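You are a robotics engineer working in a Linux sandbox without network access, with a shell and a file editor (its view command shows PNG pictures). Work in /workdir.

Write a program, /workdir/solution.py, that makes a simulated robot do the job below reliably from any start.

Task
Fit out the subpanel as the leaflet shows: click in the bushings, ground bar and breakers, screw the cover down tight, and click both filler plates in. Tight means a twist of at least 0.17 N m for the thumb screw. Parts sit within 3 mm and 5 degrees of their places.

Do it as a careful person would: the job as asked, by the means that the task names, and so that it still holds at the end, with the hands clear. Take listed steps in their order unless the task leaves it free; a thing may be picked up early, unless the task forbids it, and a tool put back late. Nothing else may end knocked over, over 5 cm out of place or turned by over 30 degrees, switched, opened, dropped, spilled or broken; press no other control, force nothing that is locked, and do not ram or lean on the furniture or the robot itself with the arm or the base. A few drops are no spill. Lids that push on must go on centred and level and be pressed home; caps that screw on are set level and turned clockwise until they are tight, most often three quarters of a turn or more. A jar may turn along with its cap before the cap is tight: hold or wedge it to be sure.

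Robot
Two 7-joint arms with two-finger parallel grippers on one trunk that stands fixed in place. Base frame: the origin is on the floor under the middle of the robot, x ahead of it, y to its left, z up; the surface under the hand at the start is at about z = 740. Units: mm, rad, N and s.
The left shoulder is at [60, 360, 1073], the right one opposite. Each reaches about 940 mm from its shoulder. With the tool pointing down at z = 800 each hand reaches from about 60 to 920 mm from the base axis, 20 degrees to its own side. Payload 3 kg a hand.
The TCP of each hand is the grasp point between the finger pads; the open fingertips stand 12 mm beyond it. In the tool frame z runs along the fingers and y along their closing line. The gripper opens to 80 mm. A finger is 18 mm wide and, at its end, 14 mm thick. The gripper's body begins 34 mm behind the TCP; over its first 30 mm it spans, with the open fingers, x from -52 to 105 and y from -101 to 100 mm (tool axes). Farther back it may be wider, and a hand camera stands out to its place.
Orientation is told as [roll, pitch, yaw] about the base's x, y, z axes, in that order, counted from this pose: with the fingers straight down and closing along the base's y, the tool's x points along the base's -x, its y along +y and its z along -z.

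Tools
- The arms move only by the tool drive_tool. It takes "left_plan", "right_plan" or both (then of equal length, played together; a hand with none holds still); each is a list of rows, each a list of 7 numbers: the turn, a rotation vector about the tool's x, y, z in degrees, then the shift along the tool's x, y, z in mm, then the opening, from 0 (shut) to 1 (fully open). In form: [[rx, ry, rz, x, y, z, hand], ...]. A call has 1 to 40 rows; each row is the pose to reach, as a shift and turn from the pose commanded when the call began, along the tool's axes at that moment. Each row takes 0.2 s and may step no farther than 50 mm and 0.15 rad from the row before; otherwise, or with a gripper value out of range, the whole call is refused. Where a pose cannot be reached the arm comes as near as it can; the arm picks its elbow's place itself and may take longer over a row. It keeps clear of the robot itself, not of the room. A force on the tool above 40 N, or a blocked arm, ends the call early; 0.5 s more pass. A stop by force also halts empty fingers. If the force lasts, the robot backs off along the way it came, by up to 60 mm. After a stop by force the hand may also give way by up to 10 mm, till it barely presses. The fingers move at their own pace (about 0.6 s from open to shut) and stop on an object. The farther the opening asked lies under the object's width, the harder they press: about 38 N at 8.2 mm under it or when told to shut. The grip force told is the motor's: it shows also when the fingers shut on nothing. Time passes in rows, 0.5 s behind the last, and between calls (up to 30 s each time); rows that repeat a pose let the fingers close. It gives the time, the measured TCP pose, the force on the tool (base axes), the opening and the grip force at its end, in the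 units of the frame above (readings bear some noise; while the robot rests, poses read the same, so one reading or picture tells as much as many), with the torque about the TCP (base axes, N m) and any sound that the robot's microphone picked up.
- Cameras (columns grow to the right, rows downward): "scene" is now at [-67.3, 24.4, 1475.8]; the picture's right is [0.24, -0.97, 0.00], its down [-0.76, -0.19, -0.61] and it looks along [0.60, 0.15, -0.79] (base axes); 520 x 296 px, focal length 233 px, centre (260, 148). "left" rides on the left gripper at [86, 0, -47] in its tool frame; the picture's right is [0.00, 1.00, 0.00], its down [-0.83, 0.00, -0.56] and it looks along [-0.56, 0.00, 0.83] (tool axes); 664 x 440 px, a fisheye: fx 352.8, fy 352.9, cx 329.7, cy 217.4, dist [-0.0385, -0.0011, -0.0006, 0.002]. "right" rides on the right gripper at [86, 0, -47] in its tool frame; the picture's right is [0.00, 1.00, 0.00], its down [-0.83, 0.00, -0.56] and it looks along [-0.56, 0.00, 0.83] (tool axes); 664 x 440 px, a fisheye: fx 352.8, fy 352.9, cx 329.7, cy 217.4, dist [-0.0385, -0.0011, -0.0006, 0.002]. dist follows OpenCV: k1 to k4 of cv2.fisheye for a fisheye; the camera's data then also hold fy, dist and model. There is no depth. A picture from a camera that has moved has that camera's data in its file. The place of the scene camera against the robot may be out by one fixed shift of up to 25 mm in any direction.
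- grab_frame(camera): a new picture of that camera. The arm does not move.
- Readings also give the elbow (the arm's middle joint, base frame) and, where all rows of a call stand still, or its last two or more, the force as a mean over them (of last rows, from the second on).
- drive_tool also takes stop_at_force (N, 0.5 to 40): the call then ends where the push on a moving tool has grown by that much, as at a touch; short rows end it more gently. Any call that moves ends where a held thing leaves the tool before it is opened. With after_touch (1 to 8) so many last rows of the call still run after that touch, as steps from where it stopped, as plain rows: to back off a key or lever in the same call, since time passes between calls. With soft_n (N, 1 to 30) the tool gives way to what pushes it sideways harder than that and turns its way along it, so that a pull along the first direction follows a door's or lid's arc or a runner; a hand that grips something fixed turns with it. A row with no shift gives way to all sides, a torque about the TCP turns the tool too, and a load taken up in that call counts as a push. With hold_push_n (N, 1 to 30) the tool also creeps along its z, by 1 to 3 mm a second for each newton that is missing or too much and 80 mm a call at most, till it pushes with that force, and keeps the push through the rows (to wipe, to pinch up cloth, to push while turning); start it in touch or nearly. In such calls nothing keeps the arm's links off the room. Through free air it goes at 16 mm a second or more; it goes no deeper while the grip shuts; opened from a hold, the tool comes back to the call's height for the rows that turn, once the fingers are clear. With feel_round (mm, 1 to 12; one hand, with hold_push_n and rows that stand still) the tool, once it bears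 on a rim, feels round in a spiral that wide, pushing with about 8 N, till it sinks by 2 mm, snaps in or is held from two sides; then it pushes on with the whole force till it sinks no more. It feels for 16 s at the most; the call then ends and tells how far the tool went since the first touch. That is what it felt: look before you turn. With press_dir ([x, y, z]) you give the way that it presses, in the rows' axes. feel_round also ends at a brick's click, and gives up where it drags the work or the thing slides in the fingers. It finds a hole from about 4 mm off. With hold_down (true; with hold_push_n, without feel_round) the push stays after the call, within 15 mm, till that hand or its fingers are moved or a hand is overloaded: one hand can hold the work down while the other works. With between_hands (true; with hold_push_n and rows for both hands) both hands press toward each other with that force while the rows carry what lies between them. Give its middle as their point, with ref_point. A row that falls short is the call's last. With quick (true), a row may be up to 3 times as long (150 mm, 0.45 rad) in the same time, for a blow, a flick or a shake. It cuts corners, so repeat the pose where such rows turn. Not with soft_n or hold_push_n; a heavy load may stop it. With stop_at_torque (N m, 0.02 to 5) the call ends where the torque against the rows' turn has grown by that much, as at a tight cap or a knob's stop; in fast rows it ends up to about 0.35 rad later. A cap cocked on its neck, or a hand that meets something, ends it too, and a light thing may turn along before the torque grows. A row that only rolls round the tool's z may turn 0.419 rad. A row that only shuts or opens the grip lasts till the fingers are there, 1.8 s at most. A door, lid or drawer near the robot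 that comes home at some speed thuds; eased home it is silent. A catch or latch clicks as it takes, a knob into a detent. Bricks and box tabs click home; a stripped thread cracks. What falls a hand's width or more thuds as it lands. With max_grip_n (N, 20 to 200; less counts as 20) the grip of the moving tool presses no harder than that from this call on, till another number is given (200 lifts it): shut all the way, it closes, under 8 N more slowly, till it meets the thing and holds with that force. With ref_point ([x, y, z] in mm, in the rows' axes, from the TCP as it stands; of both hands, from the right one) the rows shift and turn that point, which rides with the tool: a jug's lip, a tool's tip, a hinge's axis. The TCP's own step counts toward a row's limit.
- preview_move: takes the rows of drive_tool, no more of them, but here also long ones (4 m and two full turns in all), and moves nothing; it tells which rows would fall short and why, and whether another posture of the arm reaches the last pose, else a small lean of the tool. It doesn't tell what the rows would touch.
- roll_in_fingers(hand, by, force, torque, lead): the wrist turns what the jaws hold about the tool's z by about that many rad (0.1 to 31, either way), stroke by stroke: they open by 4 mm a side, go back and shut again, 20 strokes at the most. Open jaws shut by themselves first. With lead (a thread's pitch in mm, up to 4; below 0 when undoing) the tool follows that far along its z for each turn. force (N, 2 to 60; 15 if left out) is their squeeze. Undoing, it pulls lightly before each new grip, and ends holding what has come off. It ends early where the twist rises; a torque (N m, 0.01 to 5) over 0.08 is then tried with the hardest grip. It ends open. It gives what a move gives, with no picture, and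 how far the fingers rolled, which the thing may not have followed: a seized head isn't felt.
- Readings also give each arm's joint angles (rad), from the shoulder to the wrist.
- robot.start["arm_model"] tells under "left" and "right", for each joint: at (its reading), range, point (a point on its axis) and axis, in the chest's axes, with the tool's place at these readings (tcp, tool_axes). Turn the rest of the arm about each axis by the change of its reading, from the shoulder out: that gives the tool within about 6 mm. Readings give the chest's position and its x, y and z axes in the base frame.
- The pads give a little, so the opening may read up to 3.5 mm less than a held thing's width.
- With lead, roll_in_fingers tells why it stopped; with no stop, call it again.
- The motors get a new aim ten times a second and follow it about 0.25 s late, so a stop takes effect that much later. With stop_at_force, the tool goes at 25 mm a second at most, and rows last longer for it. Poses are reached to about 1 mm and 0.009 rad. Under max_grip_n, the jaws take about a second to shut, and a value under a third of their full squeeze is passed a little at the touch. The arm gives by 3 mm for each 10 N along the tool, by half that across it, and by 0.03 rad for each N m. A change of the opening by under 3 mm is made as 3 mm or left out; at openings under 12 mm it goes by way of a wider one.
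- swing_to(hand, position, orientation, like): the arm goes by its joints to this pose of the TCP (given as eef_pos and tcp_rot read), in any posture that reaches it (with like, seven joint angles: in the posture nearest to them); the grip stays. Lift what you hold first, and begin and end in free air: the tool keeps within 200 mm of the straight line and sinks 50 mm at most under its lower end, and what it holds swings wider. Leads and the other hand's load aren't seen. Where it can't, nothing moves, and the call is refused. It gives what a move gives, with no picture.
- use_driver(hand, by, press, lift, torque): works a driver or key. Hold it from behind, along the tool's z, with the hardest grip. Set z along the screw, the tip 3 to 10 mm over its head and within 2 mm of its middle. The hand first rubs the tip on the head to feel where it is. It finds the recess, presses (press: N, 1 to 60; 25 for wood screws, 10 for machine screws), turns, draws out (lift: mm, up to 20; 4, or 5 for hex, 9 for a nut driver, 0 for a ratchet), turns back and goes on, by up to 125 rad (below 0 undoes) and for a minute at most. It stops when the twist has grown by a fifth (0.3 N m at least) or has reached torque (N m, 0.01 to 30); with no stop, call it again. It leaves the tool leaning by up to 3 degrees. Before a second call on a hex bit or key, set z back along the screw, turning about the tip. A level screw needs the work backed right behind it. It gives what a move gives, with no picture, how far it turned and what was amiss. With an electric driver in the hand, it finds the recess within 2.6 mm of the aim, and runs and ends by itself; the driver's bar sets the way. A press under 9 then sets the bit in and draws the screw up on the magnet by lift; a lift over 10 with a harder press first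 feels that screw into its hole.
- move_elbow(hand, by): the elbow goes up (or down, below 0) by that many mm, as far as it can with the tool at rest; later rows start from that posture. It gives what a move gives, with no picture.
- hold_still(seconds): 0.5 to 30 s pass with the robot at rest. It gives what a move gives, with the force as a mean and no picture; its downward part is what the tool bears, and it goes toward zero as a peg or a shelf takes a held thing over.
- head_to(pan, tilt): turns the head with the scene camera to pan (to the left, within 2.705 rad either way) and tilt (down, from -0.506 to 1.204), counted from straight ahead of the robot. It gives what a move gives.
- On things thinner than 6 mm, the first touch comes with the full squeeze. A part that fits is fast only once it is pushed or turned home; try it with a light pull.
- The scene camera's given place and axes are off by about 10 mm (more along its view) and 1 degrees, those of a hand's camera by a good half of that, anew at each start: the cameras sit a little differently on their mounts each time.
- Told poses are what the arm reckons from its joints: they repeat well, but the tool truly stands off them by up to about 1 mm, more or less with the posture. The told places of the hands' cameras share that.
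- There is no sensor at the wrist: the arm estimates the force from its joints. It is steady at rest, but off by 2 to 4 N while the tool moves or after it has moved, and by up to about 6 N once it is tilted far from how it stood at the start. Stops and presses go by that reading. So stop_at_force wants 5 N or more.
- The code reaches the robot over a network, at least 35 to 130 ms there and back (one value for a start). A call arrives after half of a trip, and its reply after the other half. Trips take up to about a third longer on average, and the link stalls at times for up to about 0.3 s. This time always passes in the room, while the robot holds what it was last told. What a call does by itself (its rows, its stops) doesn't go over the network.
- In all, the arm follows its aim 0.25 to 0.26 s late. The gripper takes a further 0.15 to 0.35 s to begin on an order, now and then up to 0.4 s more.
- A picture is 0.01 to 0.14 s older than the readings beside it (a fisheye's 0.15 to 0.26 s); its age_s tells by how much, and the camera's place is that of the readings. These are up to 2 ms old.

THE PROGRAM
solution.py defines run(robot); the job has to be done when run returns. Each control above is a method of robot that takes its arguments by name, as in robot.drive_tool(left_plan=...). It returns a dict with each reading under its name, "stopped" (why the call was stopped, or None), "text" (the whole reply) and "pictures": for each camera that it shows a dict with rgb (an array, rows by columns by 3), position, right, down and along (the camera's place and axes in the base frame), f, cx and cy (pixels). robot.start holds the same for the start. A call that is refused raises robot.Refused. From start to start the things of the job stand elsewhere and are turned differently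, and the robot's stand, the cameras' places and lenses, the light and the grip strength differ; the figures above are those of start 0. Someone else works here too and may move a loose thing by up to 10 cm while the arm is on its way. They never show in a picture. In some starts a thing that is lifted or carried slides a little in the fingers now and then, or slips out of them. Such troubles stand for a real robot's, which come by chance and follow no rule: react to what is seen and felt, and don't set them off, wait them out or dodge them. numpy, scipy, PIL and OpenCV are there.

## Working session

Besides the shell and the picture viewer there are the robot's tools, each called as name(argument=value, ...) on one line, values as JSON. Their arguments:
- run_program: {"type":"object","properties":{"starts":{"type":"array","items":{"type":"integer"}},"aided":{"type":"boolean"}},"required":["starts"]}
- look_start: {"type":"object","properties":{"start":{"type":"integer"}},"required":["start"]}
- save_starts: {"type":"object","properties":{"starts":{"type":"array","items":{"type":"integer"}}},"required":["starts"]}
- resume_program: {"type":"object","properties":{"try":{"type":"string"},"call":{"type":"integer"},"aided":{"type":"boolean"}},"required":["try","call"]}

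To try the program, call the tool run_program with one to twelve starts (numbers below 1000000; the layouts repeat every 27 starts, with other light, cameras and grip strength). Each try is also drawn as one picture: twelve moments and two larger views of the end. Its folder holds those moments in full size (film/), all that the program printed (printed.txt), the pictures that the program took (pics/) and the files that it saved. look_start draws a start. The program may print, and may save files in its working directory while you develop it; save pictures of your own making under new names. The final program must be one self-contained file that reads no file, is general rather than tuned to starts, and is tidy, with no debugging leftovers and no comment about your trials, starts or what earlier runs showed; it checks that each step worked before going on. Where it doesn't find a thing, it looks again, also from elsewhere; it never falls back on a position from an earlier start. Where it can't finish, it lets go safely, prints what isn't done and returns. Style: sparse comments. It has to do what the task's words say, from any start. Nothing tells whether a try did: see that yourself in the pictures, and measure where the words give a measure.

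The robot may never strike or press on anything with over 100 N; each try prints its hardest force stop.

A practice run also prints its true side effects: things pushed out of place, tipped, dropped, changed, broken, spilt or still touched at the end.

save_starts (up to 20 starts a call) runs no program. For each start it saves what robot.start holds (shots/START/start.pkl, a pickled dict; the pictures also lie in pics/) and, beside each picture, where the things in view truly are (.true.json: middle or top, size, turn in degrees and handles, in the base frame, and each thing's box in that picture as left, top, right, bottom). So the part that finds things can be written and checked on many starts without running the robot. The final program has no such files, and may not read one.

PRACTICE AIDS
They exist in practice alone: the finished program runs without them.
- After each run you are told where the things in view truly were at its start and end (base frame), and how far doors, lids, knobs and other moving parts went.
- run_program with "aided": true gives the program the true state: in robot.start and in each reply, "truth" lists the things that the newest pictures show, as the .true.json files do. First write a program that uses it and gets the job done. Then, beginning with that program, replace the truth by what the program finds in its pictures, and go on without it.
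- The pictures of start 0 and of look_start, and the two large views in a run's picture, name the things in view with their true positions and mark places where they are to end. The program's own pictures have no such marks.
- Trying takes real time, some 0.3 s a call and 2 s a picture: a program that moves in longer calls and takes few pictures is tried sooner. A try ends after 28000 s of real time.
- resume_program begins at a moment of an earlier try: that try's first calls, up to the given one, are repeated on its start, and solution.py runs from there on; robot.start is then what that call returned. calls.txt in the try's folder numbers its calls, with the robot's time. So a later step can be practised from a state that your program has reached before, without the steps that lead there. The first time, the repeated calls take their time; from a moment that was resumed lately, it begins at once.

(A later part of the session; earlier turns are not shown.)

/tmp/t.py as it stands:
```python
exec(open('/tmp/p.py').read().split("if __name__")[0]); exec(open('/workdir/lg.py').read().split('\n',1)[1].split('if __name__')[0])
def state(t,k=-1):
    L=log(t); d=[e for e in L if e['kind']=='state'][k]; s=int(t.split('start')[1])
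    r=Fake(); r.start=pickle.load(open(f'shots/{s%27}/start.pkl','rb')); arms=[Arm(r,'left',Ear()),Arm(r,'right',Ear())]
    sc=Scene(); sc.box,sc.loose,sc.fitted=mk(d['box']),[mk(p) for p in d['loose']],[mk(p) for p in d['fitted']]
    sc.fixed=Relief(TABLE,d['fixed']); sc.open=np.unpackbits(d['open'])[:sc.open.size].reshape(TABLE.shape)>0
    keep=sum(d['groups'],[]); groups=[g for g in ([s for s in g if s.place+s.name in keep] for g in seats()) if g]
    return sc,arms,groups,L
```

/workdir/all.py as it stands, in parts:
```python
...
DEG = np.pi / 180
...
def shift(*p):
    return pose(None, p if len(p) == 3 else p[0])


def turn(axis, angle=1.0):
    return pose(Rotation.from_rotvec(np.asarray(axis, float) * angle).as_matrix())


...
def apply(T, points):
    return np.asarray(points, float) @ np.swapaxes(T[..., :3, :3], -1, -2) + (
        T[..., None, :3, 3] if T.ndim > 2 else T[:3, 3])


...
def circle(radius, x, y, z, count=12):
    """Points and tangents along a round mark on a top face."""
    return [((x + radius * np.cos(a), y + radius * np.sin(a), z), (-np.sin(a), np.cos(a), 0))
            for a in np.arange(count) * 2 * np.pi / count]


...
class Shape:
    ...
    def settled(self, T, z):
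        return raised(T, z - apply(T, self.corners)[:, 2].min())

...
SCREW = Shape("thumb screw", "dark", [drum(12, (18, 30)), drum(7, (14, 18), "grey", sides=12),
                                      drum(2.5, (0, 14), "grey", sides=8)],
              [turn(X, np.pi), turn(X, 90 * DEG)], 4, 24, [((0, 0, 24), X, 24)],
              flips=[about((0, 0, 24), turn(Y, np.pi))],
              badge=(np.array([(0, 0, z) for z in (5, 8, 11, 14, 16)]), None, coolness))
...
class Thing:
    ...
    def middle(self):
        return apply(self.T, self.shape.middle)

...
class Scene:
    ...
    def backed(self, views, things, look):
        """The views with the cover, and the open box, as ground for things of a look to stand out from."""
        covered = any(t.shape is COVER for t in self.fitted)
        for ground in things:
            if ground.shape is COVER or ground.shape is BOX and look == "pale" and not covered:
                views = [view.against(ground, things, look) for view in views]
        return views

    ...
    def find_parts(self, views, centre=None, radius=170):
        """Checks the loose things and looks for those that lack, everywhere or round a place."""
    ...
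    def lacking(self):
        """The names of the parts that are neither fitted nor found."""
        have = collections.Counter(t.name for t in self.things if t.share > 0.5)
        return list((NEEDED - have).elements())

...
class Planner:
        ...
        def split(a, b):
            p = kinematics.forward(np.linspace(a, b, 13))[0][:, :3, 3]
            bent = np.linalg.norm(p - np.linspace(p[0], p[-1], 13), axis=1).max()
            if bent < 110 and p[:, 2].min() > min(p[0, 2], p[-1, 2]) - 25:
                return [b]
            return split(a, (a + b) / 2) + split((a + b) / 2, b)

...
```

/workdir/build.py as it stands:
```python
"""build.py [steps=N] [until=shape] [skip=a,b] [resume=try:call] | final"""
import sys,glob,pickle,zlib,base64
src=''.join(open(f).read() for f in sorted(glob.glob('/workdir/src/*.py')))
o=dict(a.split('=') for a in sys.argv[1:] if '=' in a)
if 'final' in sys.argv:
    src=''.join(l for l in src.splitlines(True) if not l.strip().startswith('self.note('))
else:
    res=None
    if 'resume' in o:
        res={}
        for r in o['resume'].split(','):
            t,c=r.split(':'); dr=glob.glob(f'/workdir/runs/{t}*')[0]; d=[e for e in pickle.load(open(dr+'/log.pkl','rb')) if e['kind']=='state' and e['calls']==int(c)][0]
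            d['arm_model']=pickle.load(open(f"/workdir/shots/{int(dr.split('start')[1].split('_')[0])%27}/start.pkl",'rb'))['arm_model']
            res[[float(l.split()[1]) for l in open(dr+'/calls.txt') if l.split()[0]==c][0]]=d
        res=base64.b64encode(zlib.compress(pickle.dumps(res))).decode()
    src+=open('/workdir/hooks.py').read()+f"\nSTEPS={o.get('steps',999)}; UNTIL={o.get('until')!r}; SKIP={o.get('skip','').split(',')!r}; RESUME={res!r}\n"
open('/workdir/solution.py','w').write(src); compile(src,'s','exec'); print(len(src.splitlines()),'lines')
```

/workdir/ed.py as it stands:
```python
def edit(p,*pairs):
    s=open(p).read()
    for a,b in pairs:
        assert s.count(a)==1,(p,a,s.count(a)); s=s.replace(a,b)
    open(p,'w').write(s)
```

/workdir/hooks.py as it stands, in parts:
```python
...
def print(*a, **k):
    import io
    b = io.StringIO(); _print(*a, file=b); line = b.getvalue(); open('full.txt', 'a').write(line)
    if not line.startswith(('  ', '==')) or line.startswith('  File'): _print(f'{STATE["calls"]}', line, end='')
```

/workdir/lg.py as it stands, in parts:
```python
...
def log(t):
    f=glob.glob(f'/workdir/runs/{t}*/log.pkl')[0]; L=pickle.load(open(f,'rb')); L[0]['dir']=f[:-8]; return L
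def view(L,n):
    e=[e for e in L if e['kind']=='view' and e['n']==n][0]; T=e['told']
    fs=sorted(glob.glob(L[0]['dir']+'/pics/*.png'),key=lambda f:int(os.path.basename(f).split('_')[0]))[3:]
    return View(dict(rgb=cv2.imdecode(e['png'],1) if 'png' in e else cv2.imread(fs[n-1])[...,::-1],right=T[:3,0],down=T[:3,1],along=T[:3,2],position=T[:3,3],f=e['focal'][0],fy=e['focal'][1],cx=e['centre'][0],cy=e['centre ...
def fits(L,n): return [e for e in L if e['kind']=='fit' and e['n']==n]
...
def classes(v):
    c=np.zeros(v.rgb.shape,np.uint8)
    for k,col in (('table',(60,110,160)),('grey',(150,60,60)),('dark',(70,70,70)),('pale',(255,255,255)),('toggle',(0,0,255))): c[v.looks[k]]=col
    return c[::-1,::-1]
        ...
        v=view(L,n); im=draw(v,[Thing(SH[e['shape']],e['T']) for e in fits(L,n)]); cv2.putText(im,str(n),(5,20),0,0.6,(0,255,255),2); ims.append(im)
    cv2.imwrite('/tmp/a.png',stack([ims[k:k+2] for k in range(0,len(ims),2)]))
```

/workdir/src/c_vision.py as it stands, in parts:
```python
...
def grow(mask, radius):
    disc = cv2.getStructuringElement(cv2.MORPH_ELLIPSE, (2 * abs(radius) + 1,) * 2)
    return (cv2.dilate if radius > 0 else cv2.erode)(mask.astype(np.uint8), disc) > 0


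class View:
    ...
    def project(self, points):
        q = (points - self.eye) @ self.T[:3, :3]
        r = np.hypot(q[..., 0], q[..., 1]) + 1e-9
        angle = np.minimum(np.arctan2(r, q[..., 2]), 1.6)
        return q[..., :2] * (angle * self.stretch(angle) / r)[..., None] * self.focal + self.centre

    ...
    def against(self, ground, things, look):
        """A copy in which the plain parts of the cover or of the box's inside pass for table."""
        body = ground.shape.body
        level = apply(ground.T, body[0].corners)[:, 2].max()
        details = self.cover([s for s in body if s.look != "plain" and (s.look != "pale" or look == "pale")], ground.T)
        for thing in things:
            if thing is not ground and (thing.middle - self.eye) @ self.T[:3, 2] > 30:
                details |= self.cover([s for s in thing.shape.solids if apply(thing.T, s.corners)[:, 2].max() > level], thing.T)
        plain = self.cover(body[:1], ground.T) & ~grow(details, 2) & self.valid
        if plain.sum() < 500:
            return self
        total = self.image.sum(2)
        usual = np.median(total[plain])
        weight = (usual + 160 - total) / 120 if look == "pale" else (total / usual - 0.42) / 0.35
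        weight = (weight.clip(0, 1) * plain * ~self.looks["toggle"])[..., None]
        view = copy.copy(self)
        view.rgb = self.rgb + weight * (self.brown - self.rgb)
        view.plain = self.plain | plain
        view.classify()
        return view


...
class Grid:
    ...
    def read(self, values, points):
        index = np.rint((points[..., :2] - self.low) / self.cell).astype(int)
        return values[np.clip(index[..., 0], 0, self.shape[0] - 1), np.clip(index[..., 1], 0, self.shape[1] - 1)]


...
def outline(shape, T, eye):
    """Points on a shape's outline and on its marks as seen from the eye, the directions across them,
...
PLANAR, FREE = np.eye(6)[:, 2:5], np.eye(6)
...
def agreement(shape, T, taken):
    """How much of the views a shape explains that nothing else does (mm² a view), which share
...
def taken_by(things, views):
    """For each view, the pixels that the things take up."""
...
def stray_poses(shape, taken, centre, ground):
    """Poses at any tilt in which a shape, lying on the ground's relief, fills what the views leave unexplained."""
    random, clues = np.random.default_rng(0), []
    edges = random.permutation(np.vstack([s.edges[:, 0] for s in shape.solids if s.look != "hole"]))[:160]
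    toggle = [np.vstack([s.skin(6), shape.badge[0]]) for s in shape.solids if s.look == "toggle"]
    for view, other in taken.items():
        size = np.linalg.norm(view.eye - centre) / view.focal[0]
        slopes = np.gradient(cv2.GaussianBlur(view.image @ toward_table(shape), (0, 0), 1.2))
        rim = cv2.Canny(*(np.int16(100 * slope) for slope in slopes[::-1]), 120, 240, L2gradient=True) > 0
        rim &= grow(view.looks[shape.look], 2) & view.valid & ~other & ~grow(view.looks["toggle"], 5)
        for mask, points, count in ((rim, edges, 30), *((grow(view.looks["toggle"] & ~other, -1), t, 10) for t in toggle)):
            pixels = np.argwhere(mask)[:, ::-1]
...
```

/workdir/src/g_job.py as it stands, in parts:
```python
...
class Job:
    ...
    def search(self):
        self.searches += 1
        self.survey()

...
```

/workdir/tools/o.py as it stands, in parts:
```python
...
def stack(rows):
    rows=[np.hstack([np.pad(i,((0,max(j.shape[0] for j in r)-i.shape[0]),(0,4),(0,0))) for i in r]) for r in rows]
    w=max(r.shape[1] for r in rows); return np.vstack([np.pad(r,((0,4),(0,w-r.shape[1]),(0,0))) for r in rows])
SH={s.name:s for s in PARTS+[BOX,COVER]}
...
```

```bash
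cd /workdir && cat /tmp/o.py /tmp/t.py; export OMP_NUM_THREADS=1; cat > /tmp/crop.py <<'E'
# crop.py RUN x y z half n...   crops of views round a place
exec(open('/workdir/lg.py').read().split("if __name__")[0])
L=log(sys.argv[1]); p=np.array(list(map(float,sys.argv[2:5]))); half=float(sys.argv[5]); ims=[]
for n in map(int,sys.argv[6:]):
    v=view(L,n); c=v.project(p); r=half/np.linalg.norm(v.eye-p)*v.focal[0]; s=160/r
    M=np.array([[s,0,160-s*c[0]],[0,s,160-s*c[1]]]); im=cv2.warpAffine(v.rgb[...,::-1].copy(),M,(320,320),flags=cv2.INTER_CUBIC)
    for e in fits(L,n):
        pts,_,_=outline(SH[e['shape']],e['T'],v.eye)
        for q in v.project(pts)@M[:,:2].T+M[:,2]: cv2.circle(im,tuple(int(round(x)) for x in q),1,(0,255,0),-1)
    cv2.putText(im,str(n),(5,20),0,0.6,(0,255,255),2); ims.append(im)
cv2.imwrite('/tmp/a.png',stack([ims[k:k+4] for k in range(0,len(ims),4)]))
E
python /tmp/crop.py 039_start127 615 -143 755 35 62 && cp /tmp/a.png /tmp/b.png && python /tmp/crop.py 039_start127 725 172 820 40 63 64 65 66 67 && python -c "
import cv2,numpy as np
a=cv2.imread('/tmp/a.png');b=cv2.imread('/tmp/b.png');a[320:,960:]=b[:320,:320];cv2.imwrite('/tmp/a.png',a)"
```

```text
exec(open('/workdir/dev.py').read())
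def ortho(v,T,xr,yr,sc=5,step=10):
    xs=np.arange(*xr,1/sc); ys=np.arange(*yr,1/sc)[::-1]
    P=np.dstack([*np.meshgrid(xs,ys),np.zeros((len(ys),len(xs)))])
    im=np.ascontiguousarray(sample((255*(v.rgb/255.)**0.7).astype(np.uint8),v.project(apply(T,P)))[...,::-1])
    for x in range(int(np.ceil(xr[0]/step))*step,xr[1],step):
        u=int((x-xr[0])*sc); cv2.line(im,(u,0),(u,7),(0,255,255),1); cv2.line(im,(u,im.shape[0]-7),(u,im.shape[0]),(0,255,255),1); cv2.putText(im,str(x),(u+1,17),0,0.3,(0,255,255))
        for y in range(int(np.ceil(yr[0]/step))*step,yr[1],step): cv2.circle(im,(u,int((yr[1]-y)*sc)-1),1,(255,255,0),-1)
    for y in range(int(np.ceil(yr[0]/step))*step,yr[1],step): cv2.putText(im,str(y),(0,int((yr[1]-y)*sc)+2),0,0.3,(0,255,255))
    return im
def stack(rows):
    rows=[np.hstack([np.pad(i,((0,max(j.shape[0] for j in r)-i.shape[0]),(0,4),(0,0))) for i in r]) for r in rows]
    w=max(r.shape[1] for r in rows); return np.vstack([np.pad(r,((0,4),(0,w-r.shape[1]),(0,0))) for r in rows])
SH={s.name:s for s in PARTS+[BOX,COVER]}
def dets(s): return [Thing(SH[n],T,c) for n,c,T in pickle.load(open(f'/tmp/det{s}.pkl','rb'))]
def views(s):
    vs,tr=loaded(glob.glob(f'runs/01[6-9]_start{s}/survey.pkl')[0]); return vs['left']+vs['right']
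exec(open('/tmp/p.py').read().split("if __name__")[0]); exec(open('/workdir/lg.py').read().split('\n',1)[1].split('if __name__')[0])
def state(t,k=-1):
    L=log(t); d=[e for e in L if e['kind']=='state'][k]; s=int(t.split('start')[1])
    r=Fake(); r.start=pickle.load(open(f'shots/{s%27}/start.pkl','rb')); arms=[Arm(r,'left',Ear()),Arm(r,'right',Ear())]
    sc=Scene(); sc.box,sc.loose,sc.fitted=mk(d['box']),[mk(p) for p in d['loose']],[mk(p) for p in d['fitted']]
    sc.fixed=Relief(TABLE,d['fixed']); sc.open=np.unpackbits(d['open'])[:sc.open.size].reshape(TABLE.shape)>0
    keep=sum(d['groups'],[]); groups=[g for g in ([s for s in g if s.place+s.name in keep] for g in seats()) if g]
    return sc,arms,groups,LTraceback (most recent call last):
  File "<string>", line 3, in <module>
    a=cv2.imread('/tmp/a.png');b=cv2.imread('/tmp/b.png');a[320:,960:]=b[:320,:320];cv2.imwrite('/tmp/a.png',a)
                                                          ~^^^^^^^^^^^
ValueError: could not broadcast input array from shape (320,320,3) into shape (328,336,3)
```

View /tmp/a.png

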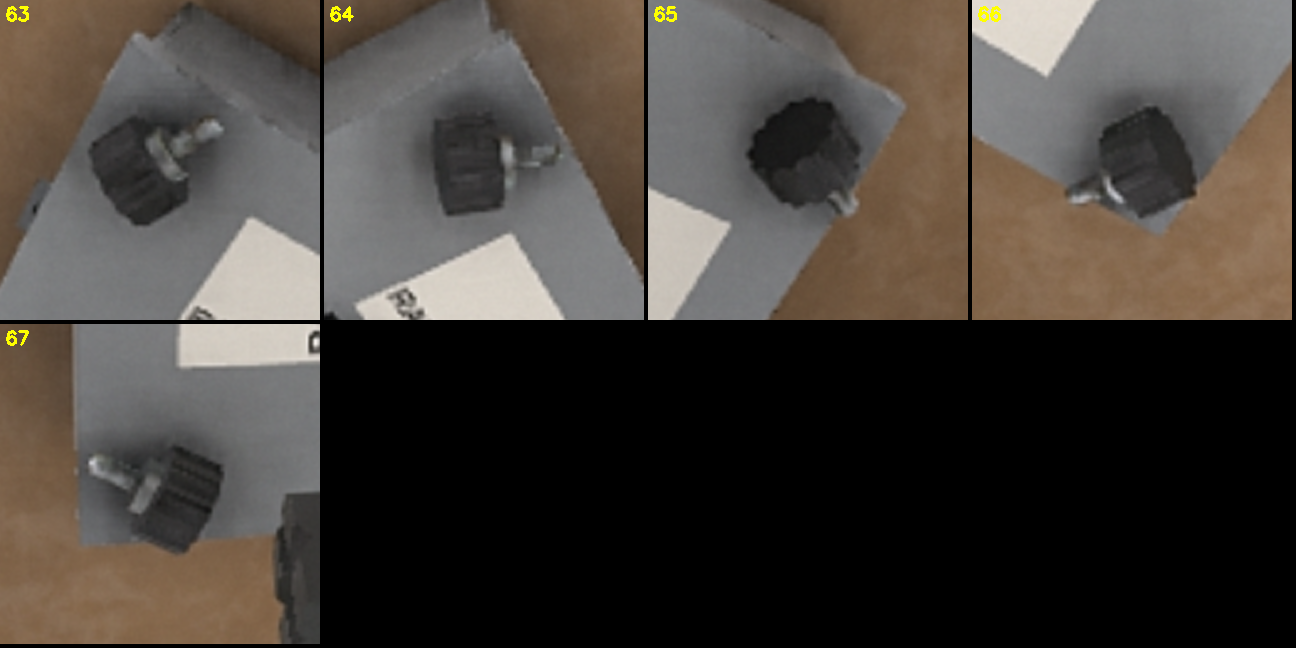

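```bash
cd /workdir && export OMP_NUM_THREADS=1; cat > /tmp/s1.py <<'E'
exec(open('/tmp/t.py').read())
sc,arms,groups,L=state('039_start127')
print([ (t.name,t.middle.round()) for t in sc.loose])
sc.loose=[t for t in sc.loose if t.shape is not SCREW]
vs=[view(L,n) for n in range(63,68)]
import builtins
_fit=fit
def fit(shape,T,taken,freedom=PLANAR,reaches=(6,3,1.5)):
    r=_fit(shape,T,taken,freedom,reaches)
    print('  fit',shape.name,r[0][2,:3].round(2),apply(r[0],shape.middle).round(1),round(r[1],2),np.round(agreement(shape,r[0],taken),2)); return r
sc.find_parts(vs,np.array([723.,174,813]))
print(sc.lacking())
sure=sc.things; bv=sc.backed(vs,sure,'dark'); p=np.array([725,172,820.]); ims=[]
for k in range(2):
  ims.append([])
  for v in bv[:4]:
    c=v.project(p); r=40/np.linalg.norm(v.eye-p)*v.focal[0]; s=150/r; M=np.array([[s,0,150-s*c[0]],[0,s,150-s*c[1]]])
    im=classes(v)[::-1,::-1].copy() if k else v.rgb[...,::-1].copy()
    if k: im[taken_by(sure,[v])[v]]//=2
    ims[-1].append(cv2.warpAffine(im,M,(300,300),flags=cv2.INTER_NEAREST))
cv2.imwrite('/tmp/a.png',stack(ims))
E
python /tmp/s1.py
cat > /tmp/sc.py <<'E'
import glob,re,sys,numpy as np
for f in sorted(glob.glob('/workdir/runs/03[2-9]*/full.txt')+glob.glob('/workdir/runs/0[4-9]*/full.txt')):
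    ls=open(f).read().splitlines()
    for i,l in enumerate(ls):
        if l.startswith('  install') and 'corner' in l:
            T=np.array(re.findall(r'-?\d+\.',l)[:3],float); tilt=l.split('tilt')[1].split()[0]; out=[]; ax=None
            for m in ls[i+1:]:
                if m.startswith(('==','  put','  pick')): break
                k=re.search(r'\] (feel|round) (\S+)',m)
                if k: out.append(k[1][0]+k[2][:4])
                if 'not fast' in m or 'does not go' in m or 'slipped' in m: out.append('FAIL')
            share=[m for m in ls[:i] if '] pick' in m][-1].split('] pick')[1].split()[0]
            print(f.split('/')[3][:3],f.split('start')[1].split('/')[0],l.split()[1][0],l[-1],T,tilt,share,' '.join(out))
E
python /tmp/sc.py | awk '{printf "%s\n",$0}' | cut -c1-110 | tail -110
```

```text
[('thumb screw', array([ 808., -389.,  755.])), ('filler plate', array([841., -87., 751.])), ('filler plate', array([787.,   4., 751.]))]
  fit thumb screw [-0.12 -0.04 -0.99] [723.6 175.3 828.6] 0.42 [354.07   0.81   0.06]
  fit thumb screw [ 0.02 -0.16 -0.99] [722.6 174.9 829.1] 0.42 [350.75   0.81   0.07]
  fit thumb screw [ 0.03  0.12 -0.99] [722.4 173.2 829.8] 0.42 [351.13   0.82   0.07]
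  fit thumb screw [-0.11 -0.08 -0.99] [722.5 173.  829.7] 0.46 [348.19   0.81   0.07]
  fit thumb screw [ 0.11  0.16 -0.98] [725.  174.  829.9] 0.43 [358.55   0.82   0.06]
  fit thumb screw [-0.12 -0.05 -0.99] [722.9 175.  828.8] 0.39 [354.25   0.81   0.06]
  fit thumb screw [ 0.06 -0.11 -0.99] [722.9 174.7 828.8] 0.43 [355.74   0.81   0.06]
  fit thumb screw [ 0.12  0.08 -0.99] [722.5 173.5 829.4] 0.47 [350.72   0.81   0.07]
['thumb screw', 'thumb screw']
032 109 r 4 [508. 125. 833.] 0 0.91 f8.5 r1.2
032 109 r 3 [ 674. -164.  832.] 0 0.94 f1.7
032 109 r 2 [ 508. -163.  833.] 0 1.0 f7.1 r2.1
032 109 r 1 [676. 126. 832.] 7 0.94 f1.7
032 111 r 3 [673. -64. 832.] 0 0.97 f2.2
032 111 r 2 [511. -62. 829.] 7 0.97 f7.0 r1.8
032 111 r 4 [504. 220. 834.] 15 1.0 f1.3
032 111 r 1 [672. 222. 830.] 15 1.0 f1.4
032 112 r 4 [507. 174. 833.] 0 1.0 f9.0 r1.7
032 112 r 2 [ 507. -114.  834.] 0 1.0 f1.9
032 112 r 3 [ 673. -114.  833.] 0 0.97 f1.9
032 112 l 1 [673. 175. 834.] 0 0.97 f6.3 r1.9
032 113 r 2 [507. -64. 833.] 0 1.0 f2.0
032 113 r 3 [673. -64. 834.] 0 1.0 f1.7
032 113 r 4 [506. 223. 834.] 7 0.81 f0.51
032 113 r 1 [663. 224. 830.] 44 0.94 f2.4
032 114 r 3 [673. -64. 833.] 0 1.0 f2.0
032 114 r 2 [507. -64. 833.] 0 1.0 f7.3 r2.3
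032 114 r 4 [508. 225. 834.] 0 1.0 f9.0 r1.8
032 114 l 1 [678. 223. 831.] 14 0.94 f9.0 r1.7
032 115 r 2 [ 507. -163.  833.] 0 1.0 f4.2 r1.8
032 115 r 4 [507. 125. 833.] 0 0.91 f4.1 r1.4
032 115 r 3 [ 681. -161.  831.] 14 0.91 f6.0 r1.4
032 115 l 1 [674. 125. 831.] 0 0.9 f8.95 r1.95
032 116 r 2 [508. -64. 833.] 0 0.91 f7.0 r2.2
032 116 r 4 [508. 224. 833.] 0 1.0 f2.0
032 116 r 3 [674. -64. 833.] 0 0.75 f1.9
032 116 r 1 [673. 224. 830.] 15 1.0 f1.8
035 103 r 2 [506. -65. 832.] 0 1.0 f4.2 r2.2
035 103 r 4 [508. 224. 833.] 0 1.0 f7.3 r2.0
035 103 l 1 [674. 223. 833.] 0 0.97 f1.5
035 103 r 3 [672. -65. 831.] 22 0.84 f6.8 r1.4
035 117 r 1 [674. 125. 834.] 0 1.0 f3.9
035 117 l 2 [ 508. -163.  833.] 0 0.94 f6.8 r6.7 r6.6 f14.0 r7.1 r7.0 FAIL
035 117 r 2 [ 508. -163.  834.] 0 0.91 f1.7
035 117 l 4 [507. 125. 833.] 0 0.97 f7.3 r2.1
035 117 r 3 [ 672. -164.  831.] 7 0.97 f2.0
035 118 r 2 [ 507. -114.  833.] 0 1.0 f1.8
035 118 r 4 [507. 174. 834.] 0 0.97 f6.9 r1.7
035 118 r 3 [ 673. -114.  833.] 0 0.94 f2.1
035 118 l 1 [673. 174. 831.] 0 0.97 f1.93
035 119 r 3 [673. -14. 833.] 0 1.0 f1.5
035 119 r 2 [509. -12. 835.] 37 0.84 f1.4
035 119 l 4 [508. 275. 830.] 0 0.97 f6.86 r1.66
035 119 l 1 [674. 275. 833.] 0 1.0 f1.9
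035 121 r 3 [673.  36. 834.] 0 0.97 f1.4
035 121 r 2 [507.  37. 833.] 0 0.94 f2.2
035 121 l 1 [673. 325. 833.] 0 0.94 f9.3 r2.0
035 121 l 4 [512. 323. 830.] 22 0.88 f8.8 r1.8
037 119 r 3 [674. -13. 833.] 0 1.0 f2.0
037 119 r 2 [509. -11. 834.] 37 0.94 f2.0
037 119 l 1 [674. 275. 830.] 0 0.94 f8.75 r1.55
037 119 r 4 [507. 275. 831.] 0 0.94 f5.7 r0.5
038 117 r 1 [674. 125. 834.] 0 1.0 f3.8
038 117 l 2 [ 508. -163.  833.] 0 1.0 f9.3 r9.2 r9.2 f13.9 r9.2 r9.2 FAIL
038 117 l 2 [ 508. -163.  834.] 0 1.0 f3.9
038 117 r 4 [507. 124. 833.] 0 0.94 f7.1 r1.8
038 117 r 3 [ 672. -164.  832.] 7 1.0 f0.4
038 119 r 3 [673. -13. 833.] 0 1.0 f2.1
038 119 r 2 [508. -12. 833.] 37 0.91 f2.8
038 119 l 1 [674. 274. 830.] 0 1.0 f6.61 r1.61
038 119 r 4 [507. 275. 831.] 0 0.97 f6.34 r1.14
038 120 r 2 [ 508. -114.  834.] 0 0.97 f0.8
038 120 r 4 [508. 174. 834.] 0 1.0 f6.5 r1.8
038 120 l 3 [ 673. -114.  834.] 0 1.0 f1.9
038 120 l 1 [674. 175. 833.] 0 0.97 f1.8
038 122 r 2 [ 507. -114.  833.] 0 1.0 f1.7
038 122 r 3 [ 673. -114.  834.] 0 1.0 f2.0
038 122 r 4 [504. 170. 833.] 7 0.94 f7.0 r2.0
038 122 r 1 [672. 173. 831.] 7 1.0 f8.9 r1.7
038 123 r 3 [673. -64. 834.] 0 1.0 f6.8 r1.4
038 123 r 4 [507. 223. 833.] 0 1.0 f1.6
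038 123 l 2 [507. -65. 834.] 0 0.91 f6.4 r1.8
038 123 l 1 [675. 223. 831.] 22 0.97 f1.7
038 124 r 2 [ 507. -114.  833.] 0 1.0 f2.0
038 124 r 4 [507. 174. 833.] 0 1.0 f4.2 r1.7
038 124 r 3 [ 673. -114.  833.] 0 1.0 f1.9
038 124 r 1 [673. 174. 831.] 7 1.0 f6.6 r1.5
039 125 r 3 [673. -63. 834.] 0 1.0 f1.6
039 125 r 2 [508. -63. 829.] 7 0.97 f8.2 r3.2
039 125 r 1 [670. 221. 833.] 22 0.62 f4.3 r-4.1 FAIL FAIL
039 125 r 1 [670. 221. 829.] 30 0.97 f6.9 r1.3
039 125 l 4 [510. 230. 832.] 67 0.82 f11.8 r4.66 r4.66 f11.7 r4.86 r4.86 FAIL
039 125 r 4 [508. 225. 834.] 0 0.94 f6.2 r1.2
039 126 r 2 [ 508. -113.  833.] 0 0.94 f2.2
039 126 l 1 [675. 174. 832.] 7 0.92 f8.7 r1.6
039 126 r 4 [512. 180. 833.] 7 0.8 f1.9
039 126 l 3 [ 674. -114.  830.] 0 0.88 f7.39 r2.79
039 127 r 2 [ 557. -114.  834.] 0 1.0 f1.9
039 127 r 3 [ 722. -114.  831.] 22 0.94 f1.6
039 127 r 1 [716. 170. 830.] 22 0.79 f0.5 FAIL FAIL
039 127 l 4 [557. 174. 831.] 0 1.0 f1.79
039 128 r 4 [506. 124. 833.] 0 1.0 f4.0 r0.9
039 128 r 1 [673. 124. 833.] 0 0.97 f6.7 r1.8
039 128 r 3 [ 675. -163.  832.] 15 0.87 f1.9
039 128 l 2 [ 507. -164.  831.] 0 0.88 f10.8 r3.96
039 129 r 3 [673.  36. 834.] 0 0.97 f2.0
039 129 l 1 [673. 324. 834.] 0 0.97 f6.6 r1.5
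039 129 r 2 [508.  36. 834.] 0 0.94 f-0.0
039 129 r 4 [502. 324. 828.] 67 0.9 f1.11
039 130 r 4 [508. 225. 834.] 0 0.94 f7.1 r1.9
039 130 l 2 [507. -63. 835.] 0 1.0 f6.1 r1.4
039 130 r 3 [673. -63. 833.] 0 0.97 f9.7 r2.4
039 130 l 1 [673. 225. 833.] 0 0.91 f8.4 r2.1[ WARN:0@4.392] global loadsave.cpp:1063 imwrite_ Unsupported depth image for selected encoder is fallbacked to CV_8U.
```

View /tmp/a.png

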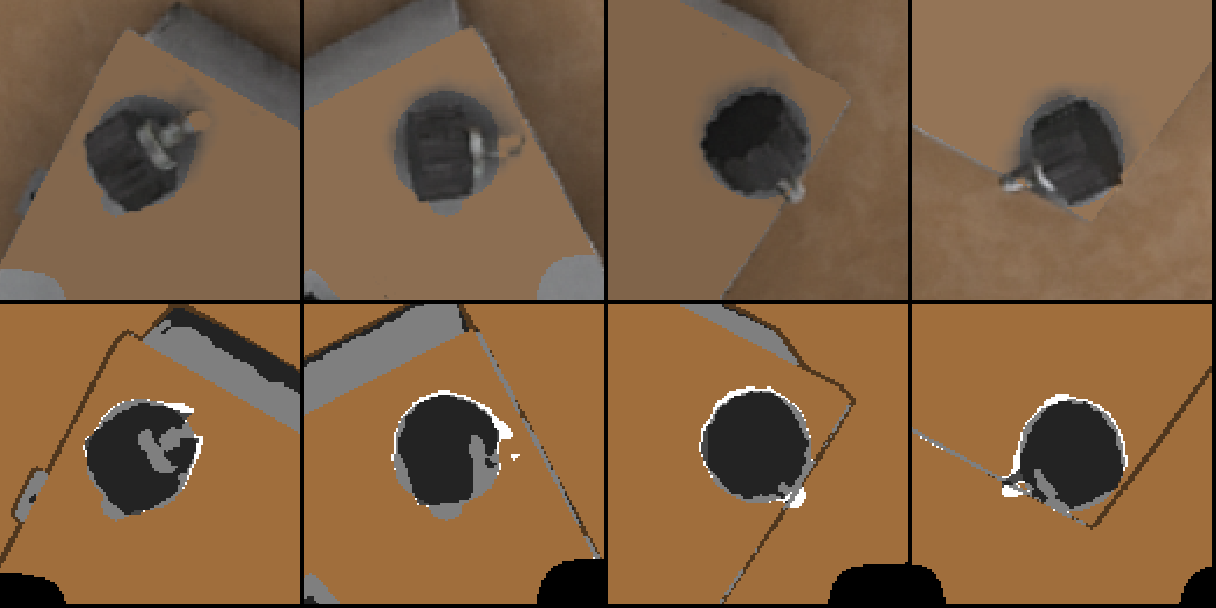

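```bash
cd /workdir && export OMP_NUM_THREADS=1; cat > /tmp/s1.py <<'E'
exec(open('/tmp/t.py').read())
sc,arms,groups,L=state('039_start127')
print([ (t.name,t.middle.round()) for t in sc.fitted if t.shape is SCREW])
vs=[view(L,n) for n in range(63,68)]
sure=[t for t in sc.things if t.share>0.5]; bv=sc.backed(vs,sure,'dark'); p=np.array([725,172,820.]); ims=[]
for k in range(2):
  ims.append([])
  for v in bv[:4]:
    c=v.project(p); r=40/np.linalg.norm(v.eye-p)*v.focal[0]; s=150/r; M=np.array([[s,0,150-s*c[0]],[0,s,150-s*c[1]]])
    im=classes(v)[::-1,::-1].copy() if k else v.rgb[...,::-1].astype(np.uint8).copy()
    if k: im[taken_by(sure,[v])[v]]//=2
    ims[-1].append(cv2.warpAffine(im,M,(300,300),flags=cv2.INTER_NEAREST))
cv2.imwrite('/tmp/a.png',stack(ims))
taken=taken_by(sure,bv)
for r in SCREW.rests: print(r[2].round(2))
best=[]
for yaw in range(0,360,15):
  for tilt in (90,105):
    T=SCREW.settled(turn(Z,yaw*DEG)@turn(X,tilt*DEG)@shift(0,0,-24),811); T=shift(724,173,0)@T
    T,s=fit(SCREW,T,taken,FREE,(5,4,3,2,1.5)); best.append((s,T))
for s,T in sorted(best,key=lambda b:-b[0])[:5]: print(round(s,2),T[:3,2].round(2),apply(T,SCREW.middle).round(1),np.round(agreement(SCREW,T,taken),2))
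E
python /tmp/s1.py
```

```text
[('thumb screw', array([ 556., -113.,  813.])), ('thumb screw', array([ 723., -113.,  813.]))]
[0. 0. 1. 0.]
[ 0.  0. -1. 30.]
[ 0.  1.  0. 12.]
0.77 [-0.88  0.44  0.16] [728.9 171.  822.5] [345.58   0.85   0.09]
0.68 [ 0.88 -0.44 -0.2 ] [713.3 179.  825.9] [261.14   0.8    0.14]
0.6 [ 0.87 -0.49 -0.07] [713.9 179.  824.4] [265.56   0.8    0.14]
0.58 [ 0.92 -0.3  -0.24] [712.7 177.4 826. ] [259.36   0.8    0.14]
0.5 [-0.95  0.31  0.02] [730.1 171.6 823. ] [317.19   0.83   0.11]
```

View /tmp/a.png

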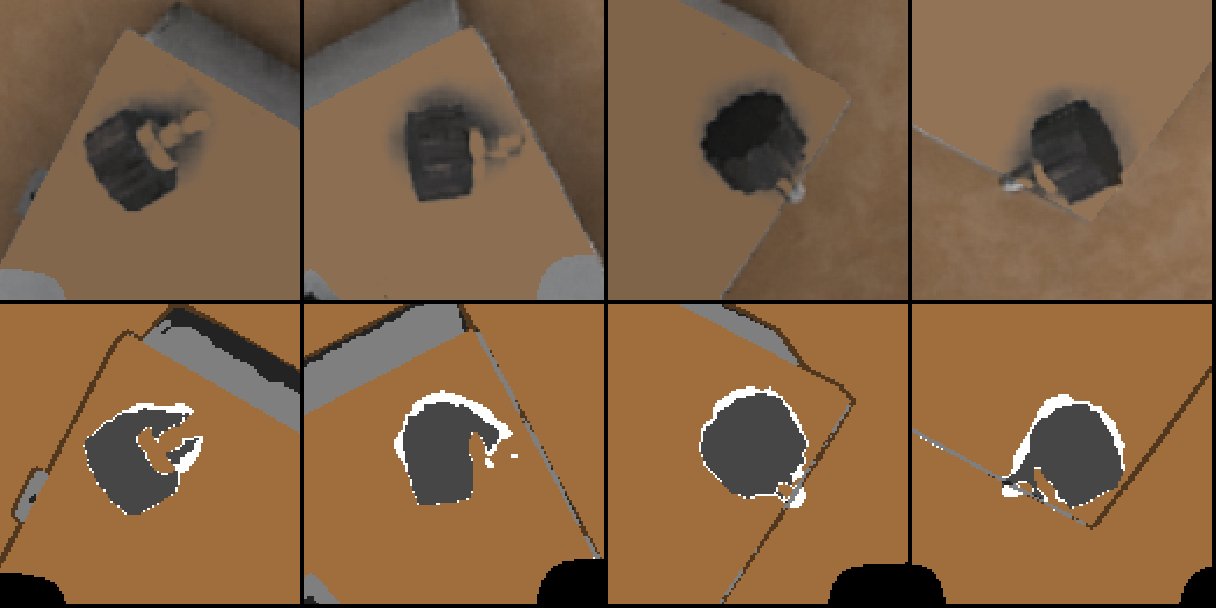

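```bash
cd /workdir && grep -l "DROP" runs/*/full.txt runs/*/printed.txt 2>/dev/null | head -20; grep -h -A12 "DROP" runs/03*/full.txt | grep -v "stopped\|  \[.*\(feel\|press\|round\|down\)" | cut -c1-130 | head -120
```

```text
runs/030_start12/full.txt
runs/030_start19/full.txt
runs/030_start2/full.txt
runs/030_start9/full.txt
runs/030_start12/printed.txt
runs/030_start19/printed.txt
runs/030_start2/printed.txt
runs/030_start9/printed.txt
DROP seat red breaker [591.  58. 869.]
the red breaker slipped out of the left hand
   [269|45] look ['red breaker'] [591.1  57.  890.6] [0. 0. 0.]
   [338|67] look ['red breaker'] [699.1  13.  740. ] [0. 0. 0.]
   [356|72] look ['red breaker'] [669.8 196.5 740. ] [0. 0. 0.]
   [374|77] look ['red breaker'] [701.6 -93.6 740. ] [0. 0. 0.]
   [445|99] look ['red breaker'] [701.3 -93.8 740. ] [0. 0. 0.]
   [460|104] look ['red breaker'] [699.1  14.3 740. ] [0. 0. 0.]
   [478|109] look ['red breaker'] [670. 196. 740.] [0. 0. 0.]
== call 478 t=837 wall=787 red breaker
  pick red breaker right [ 661. -501.  758.] tilt 30 w 42 
   [484|110] pick 0.91 [0.  0.1 0.1] [0.2 0.  0. ]
  put_down  right [370.  50. 797.] tilt 59 w 42 
--
DROP box red breaker [531. -24. 890.]
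the red breaker slipped out of the left hand
   [533|116] look ['red breaker', 'red breaker'] [530.5 -26.6 911.1] [0. 0. 0.]
   [606|138] look ['red breaker', 'red breaker'] [667.8 196.5 740. ] [0. 0. 0.]
   [624|143] look ['red breaker', 'red breaker'] [700.8 -93.3 740. ] [0. 0. 0.]
   [639|148] look ['red breaker', 'red breaker'] [698.6  14.5 740. ] [0. 0. 0.]
   [712|170] look ['red breaker', 'red breaker'] [669.8 196.4 740. ] [0. 0. 0.]
   [730|175] look ['red breaker', 'red breaker'] [698.9  14.1 740. ] [0. 0. 0.]
   [745|180] look ['red breaker', 'red breaker'] [701.1 -94.  740. ] [0. 0. 0.]
   [817|202] look ['red breaker', 'red breaker'] [698.9  13.  740. ] [0. 0. 0.]
   [832|207] look ['red breaker', 'red breaker'] [700.9 -93.3 740. ] [0. 0. 0.]
   [850|212] look ['red breaker', 'red breaker'] [669.8 196.5 740. ] [0. 0. 0.]
not done: red breaker in slot 5
--
DROP top thumb screw [695.   7. 870.]
the thumb screw slipped out of the right hand
   [188|38] look [] [695.4   6.8 886.4] [0. 0. 0.]
== call 188 t=332 wall=405 thumb screw
  pick thumb screw left [695.   7. 842.] tilt 2 w 24 
   [195|39] pick 0.72 [-0.3  0.1  0. ] [-0.  -0.  -0.2]
DROP top thumb screw [709.  57. 870.]
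the thumb screw slipped out of the left hand
   [222|44] look [] [708.2  56.9 886.6] [0. 0. 0.]
== call 222 t=393 wall=453 thumb screw
  pick thumb screw left [707.  58. 841.] tilt 6 w 24 
   [226|45] pick 0.91 [ 0.4 -0.4 -0.1] [-0.   0.  -0.1]
  install  left [ 556. -114.  833.] tilt 0 w 24 corner 2
   [253|45] roll ('the twist at the wrist rose to the torque asked for', np.float64(-1.8999999999999773)) [142.7 -82.3  95.1]
   [255|45] twist (None, 23.0, ['left_wrist_torque: [0.03, -0.25, 0.23]']) [142.6 -82.   95.1]
== call 258 t=616 wall=603 thumb screw
  pick thumb screw right [ 906. -342.  769.] tilt 22 w 24 
--
DROP top filler plate [696.  59. 870.]
the filler plate slipped out of the left hand
   [403|65] look [] [694.5  57.  879.4] [0. 0. 0.]
== call 403 t=995 wall=867 filler plate
  pick filler plate left [695.  58. 831.] tilt 1 w 24 
   [407|66] pick 0.86 [-0.1 -0.6 -0. ] [-0.  -0.   0.6]
  install  left [640. -58. 826.] tilt 0 w 24 slot 11
      [421] drive_tool heard: snap 
== call 427 t=1038 wall=902 filler plate
--
DROP box bushing [568. -79. 890.]
      [111] drive_tool heard: thud 
the bushing slipped out of the right hand
   [128|37] look ['bushing'] [567.8 -78.9 907.4] [0. 0. 0.]
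== call 239 t=416 wall=465 bushing
  pick bushing right [ 799. -413.  770.] tilt 0 w 27.4 
   [243|72] pick 1.0 [-0.5 -0.3  0. ] [ 0.   0.  -0.7]
  install  right [661. -60. 774.] tilt 0 w 27.4 hole 4
   [266|72] touch 1.2 [89.8 71.  40.7]
      [267] drive_tool heard: snap 
== call 381 t=659 wall=646 bushing
--
DROP box bushing [602. -60. 890.]
      [394] drive_tool heard: thud 
the bushing slipped out of the right hand
   [411|112] look ['bushing', 'bushing'] [602.1 -59.5 908.3] [0. 0. 0.]
== call 411 t=709 wall=682 bushing
  pick bushing right [ 864. -310.  757.] tilt 7 w 27.4 
   [415|113] pick 0.95 [-0.8 -0.1  0. ] [ 0.   0.  -0.4]
   [418|113] miss 0.0 [-0.1 -0.4 -0.7] [ 0.4  0.2 -0.1]
the right hand did not get hold of the bushing
   [436|118] look ['bushing', 'bushing'] [ 864.6 -309.6  751.5] [0. 0. 0.]
== call 436 t=747 wall=710 bushing
  pick bushing right [ 934. -346.  761.] tilt 37 w 27.4 
   [440|119] pick 0.89 [-0.3  0.2  0. ] [ 0.   0.  -0.2]
--
DROP pile orange double breaker [ 411. -121.  858.]
the orange double breaker slipped out of the right hand
   [177|45] look [] [ 411.  -120.3  879.4] [0. 0. 0.]
== call 177 t=307 wall=378 orange double breaker
  pick orange double breaker right [ 453. -228.  788.] tilt 7 w 42.0 
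   [181|46] pick 0.93 [ 0.   0.2 -0. ] [ 0.2 -0.  -0. ]
  put_down  right [329.  43. 796.] tilt 82 w 42.0 
== call 194 t=344 wall=404 orange double breaker
  pick orange double breaker right [340.  40. 794.] tilt 0 w 42.0 
   [199|47] pick 0.92 [-0.5 -0.5  0. ] [-0.   0.  -0.1]
  install  right [589.  76. 820.] tilt 0 w 42.0 slot 1
--
DROP pile red breaker [ 430. -231.  849.]
the red breaker slipped out of the right hand
   [343|58] look [] [ 431.  -232.9  869.8] [0. 0. 0.]
== call 343 t=607 wall=602 red breaker
  pick red breaker left [ 464. -227.  812.] tilt 0 w 42 
   [349|59] pick 0.76 [-0.3  0.1  0. ] [0. 0. 0.]
DROP wall red breaker [483.   4. 880.]
the red breaker slipped out of the left hand
   [379|64] look ['red breaker'] [483.3   2.1 901. ] [0. 0. 0.]
== call 435 t=751 wall=712 red breaker
  pick red breaker right [ 479. -343.  757.] tilt 14 w 42 
   [439|82] pick 0.94 [0.  0.3 1. ] [0.2 0.  0. ]
  put_down  right [368. -72. 796.] tilt 75 w 42 
== call 453 t=794 wall=739 red breaker
  pick red breaker left [369. -78. 794.] tilt 0 w 42 
   [460|83] pick 0.9 [ 0.9 -0.3  0. ] [0.  0.  0.3]
  install  left [589.   8. 820.] tilt 0 w 42 slot 5
--
DROP pile yellow breaker [295.  46. 849.]
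the yellow breaker slipped out of the left hand
   [535|90] look [] [296.3  42.8 869.8] [0. 0. 0.]
== call 535 t=928 wall=854 yellow breaker
  pick yellow breaker right [ 413. -252.  758.] tilt 30 w 42 
   [542|91] pick 0.88 [-0.   0.   0.9] [0.2 0.  0. ]
  put_down  right [370. -71. 797.] tilt 60 w 42 
== call 555 t=969 wall=887 yellow breaker
```

```bash
cd /workdir && export OMP_NUM_THREADS=1; python - <<'E'
from ed import edit
edit('src/c_vision.py',
("""        weight = (usual + 160 - total) / 120 if look == "pale" else (total / usual - 0.42) / 0.35
        weight = (weight.clip(0, 1) * plain * ~self.looks["toggle"])[..., None]
""","""        weight = (usual + 160 - total) / 120 if look == "pale" else (total / usual - 0.42) / 0.35
        glint = total > 1.15 * np.maximum(3.0 * cv2.medianBlur(np.uint8(total.clip(0, 765) / 3), 21), usual)
        weight = (weight.clip(0, 1) * plain * ~self.looks["toggle"] * ~(grow(glint, 1) & (look == "dark")))[..., None]
"""),
("""for s in shape.solids if s.look != "hole"]))[:160]""","""for s in shape.solids if s.look not in ("hole", "grey")]))[:160]"""))
E
python build.py; cat dev.py | head -20; grep -l "DROP top" runs/030*/full.txt; grep -l "DROP box bush" runs/030*/full.txt; grep -l "DROP seat" runs/030*/full.txt
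cat > /tmp/s2.py <<'E'
exec(open('/tmp/t.py').read())
def case(run,call,a,b,p,drop):
    L=log(run); ks=[k for k,e in enumerate([e for e in L if e['kind']=='state']) if e['calls']<call]
    sc,arms,groups,L=state(run,ks[-1])
    if drop is not None: sc.loose.remove(min(sc.loose,key=lambda t:np.linalg.norm(t.middle[:2]-drop)))
    before=list(sc.loose); vs=[view(L,n) for n in range(a,b+1)]; sc.find_parts(vs,np.array(p,float))
    print(run,sc.lacking(),[(t.name,t.T[:3,2].round(2),t.middle.round(1),round(t.share,2)) for t in sc.loose if t not in before])
    return sc,vs
if __name__=='__main__':
  case('039_start127',900,63,67,(723,174,813),(615,-143))
E
python /tmp/s2.py; grep -B8 "DROP top" runs/030_start19/full.txt | grep "pick th\|pick fi\|DROP"
```

```text
2641 lines
import glob,pickle,time,sys
exec(compile(''.join(open(f).read() for f in sorted(glob.glob('/workdir/src/*.py'))),'all.py','exec'))
open('/workdir/all.py','w').write(''.join(open(f).read() for f in sorted(glob.glob('/workdir/src/*.py'))))
np.set_printoptions(precision=2,suppress=True,linewidth=160)
def toolpose(r,h): return pose(Rotation.from_euler('xyz',r[h+'_tcp_rot']).as_matrix()@DOWN,r[h+'_eef_pos'])
def survey(f):
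    o=pickle.load(open(f,'rb')); vs={'left':[],'right':[]}; tr={}
    for e in o:
        h=e['hand']; vs[h].append(View(e['pic'],toolpose(e['r'],h),e['r'][h+'_finger_gap'],np.zeros(6)))
        for t in e['truth'] or []: tr[tuple(t['centre'])]=t
    for h in vs:
        d=np.mean([v.told[:3,3]-(v.tool@CAMERA)[:3,3] for v in vs[h]],0)
        gains=white_balance(vs[h])
        for v in vs[h]: v.told[:3,3]-=d; v.mount(np.zeros(6)); v.balance(gains)
    import json,re
    lay=int(re.search(r'start(\d+)',f).group(1))%27
    for g in glob.glob(f'/workdir/shots/{lay}/pics/*.true.json'):
        for t in json.load(open(g))['things']: tr.setdefault(tuple(t['centre']),t)
    return vs,list(tr.values())
import os
runs/030_start19/full.txt
runs/030_start2/full.txt
runs/030_start12/full.txt
039_start127 ['thumb screw'] [('thumb screw', array([ 0.22, -0.16, -0.96]), array([721.4, 175.3, 829.4]), np.float64(0.4))]
  pick thumb screw right [ 796. -245.  772.] tilt 0 w 24 
DROP top thumb screw [695.   7. 870.]
  pick thumb screw left [695.   7. 842.] tilt 2 w 24 
DROP top thumb screw [709.  57. 870.]
  pick filler plate right [ 849. -112.  763.] tilt 22 w 5 
  pick filler plate left [370.   8. 760.] tilt 0 w 24 
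DROP top filler plate [696.  59. 870.]
```

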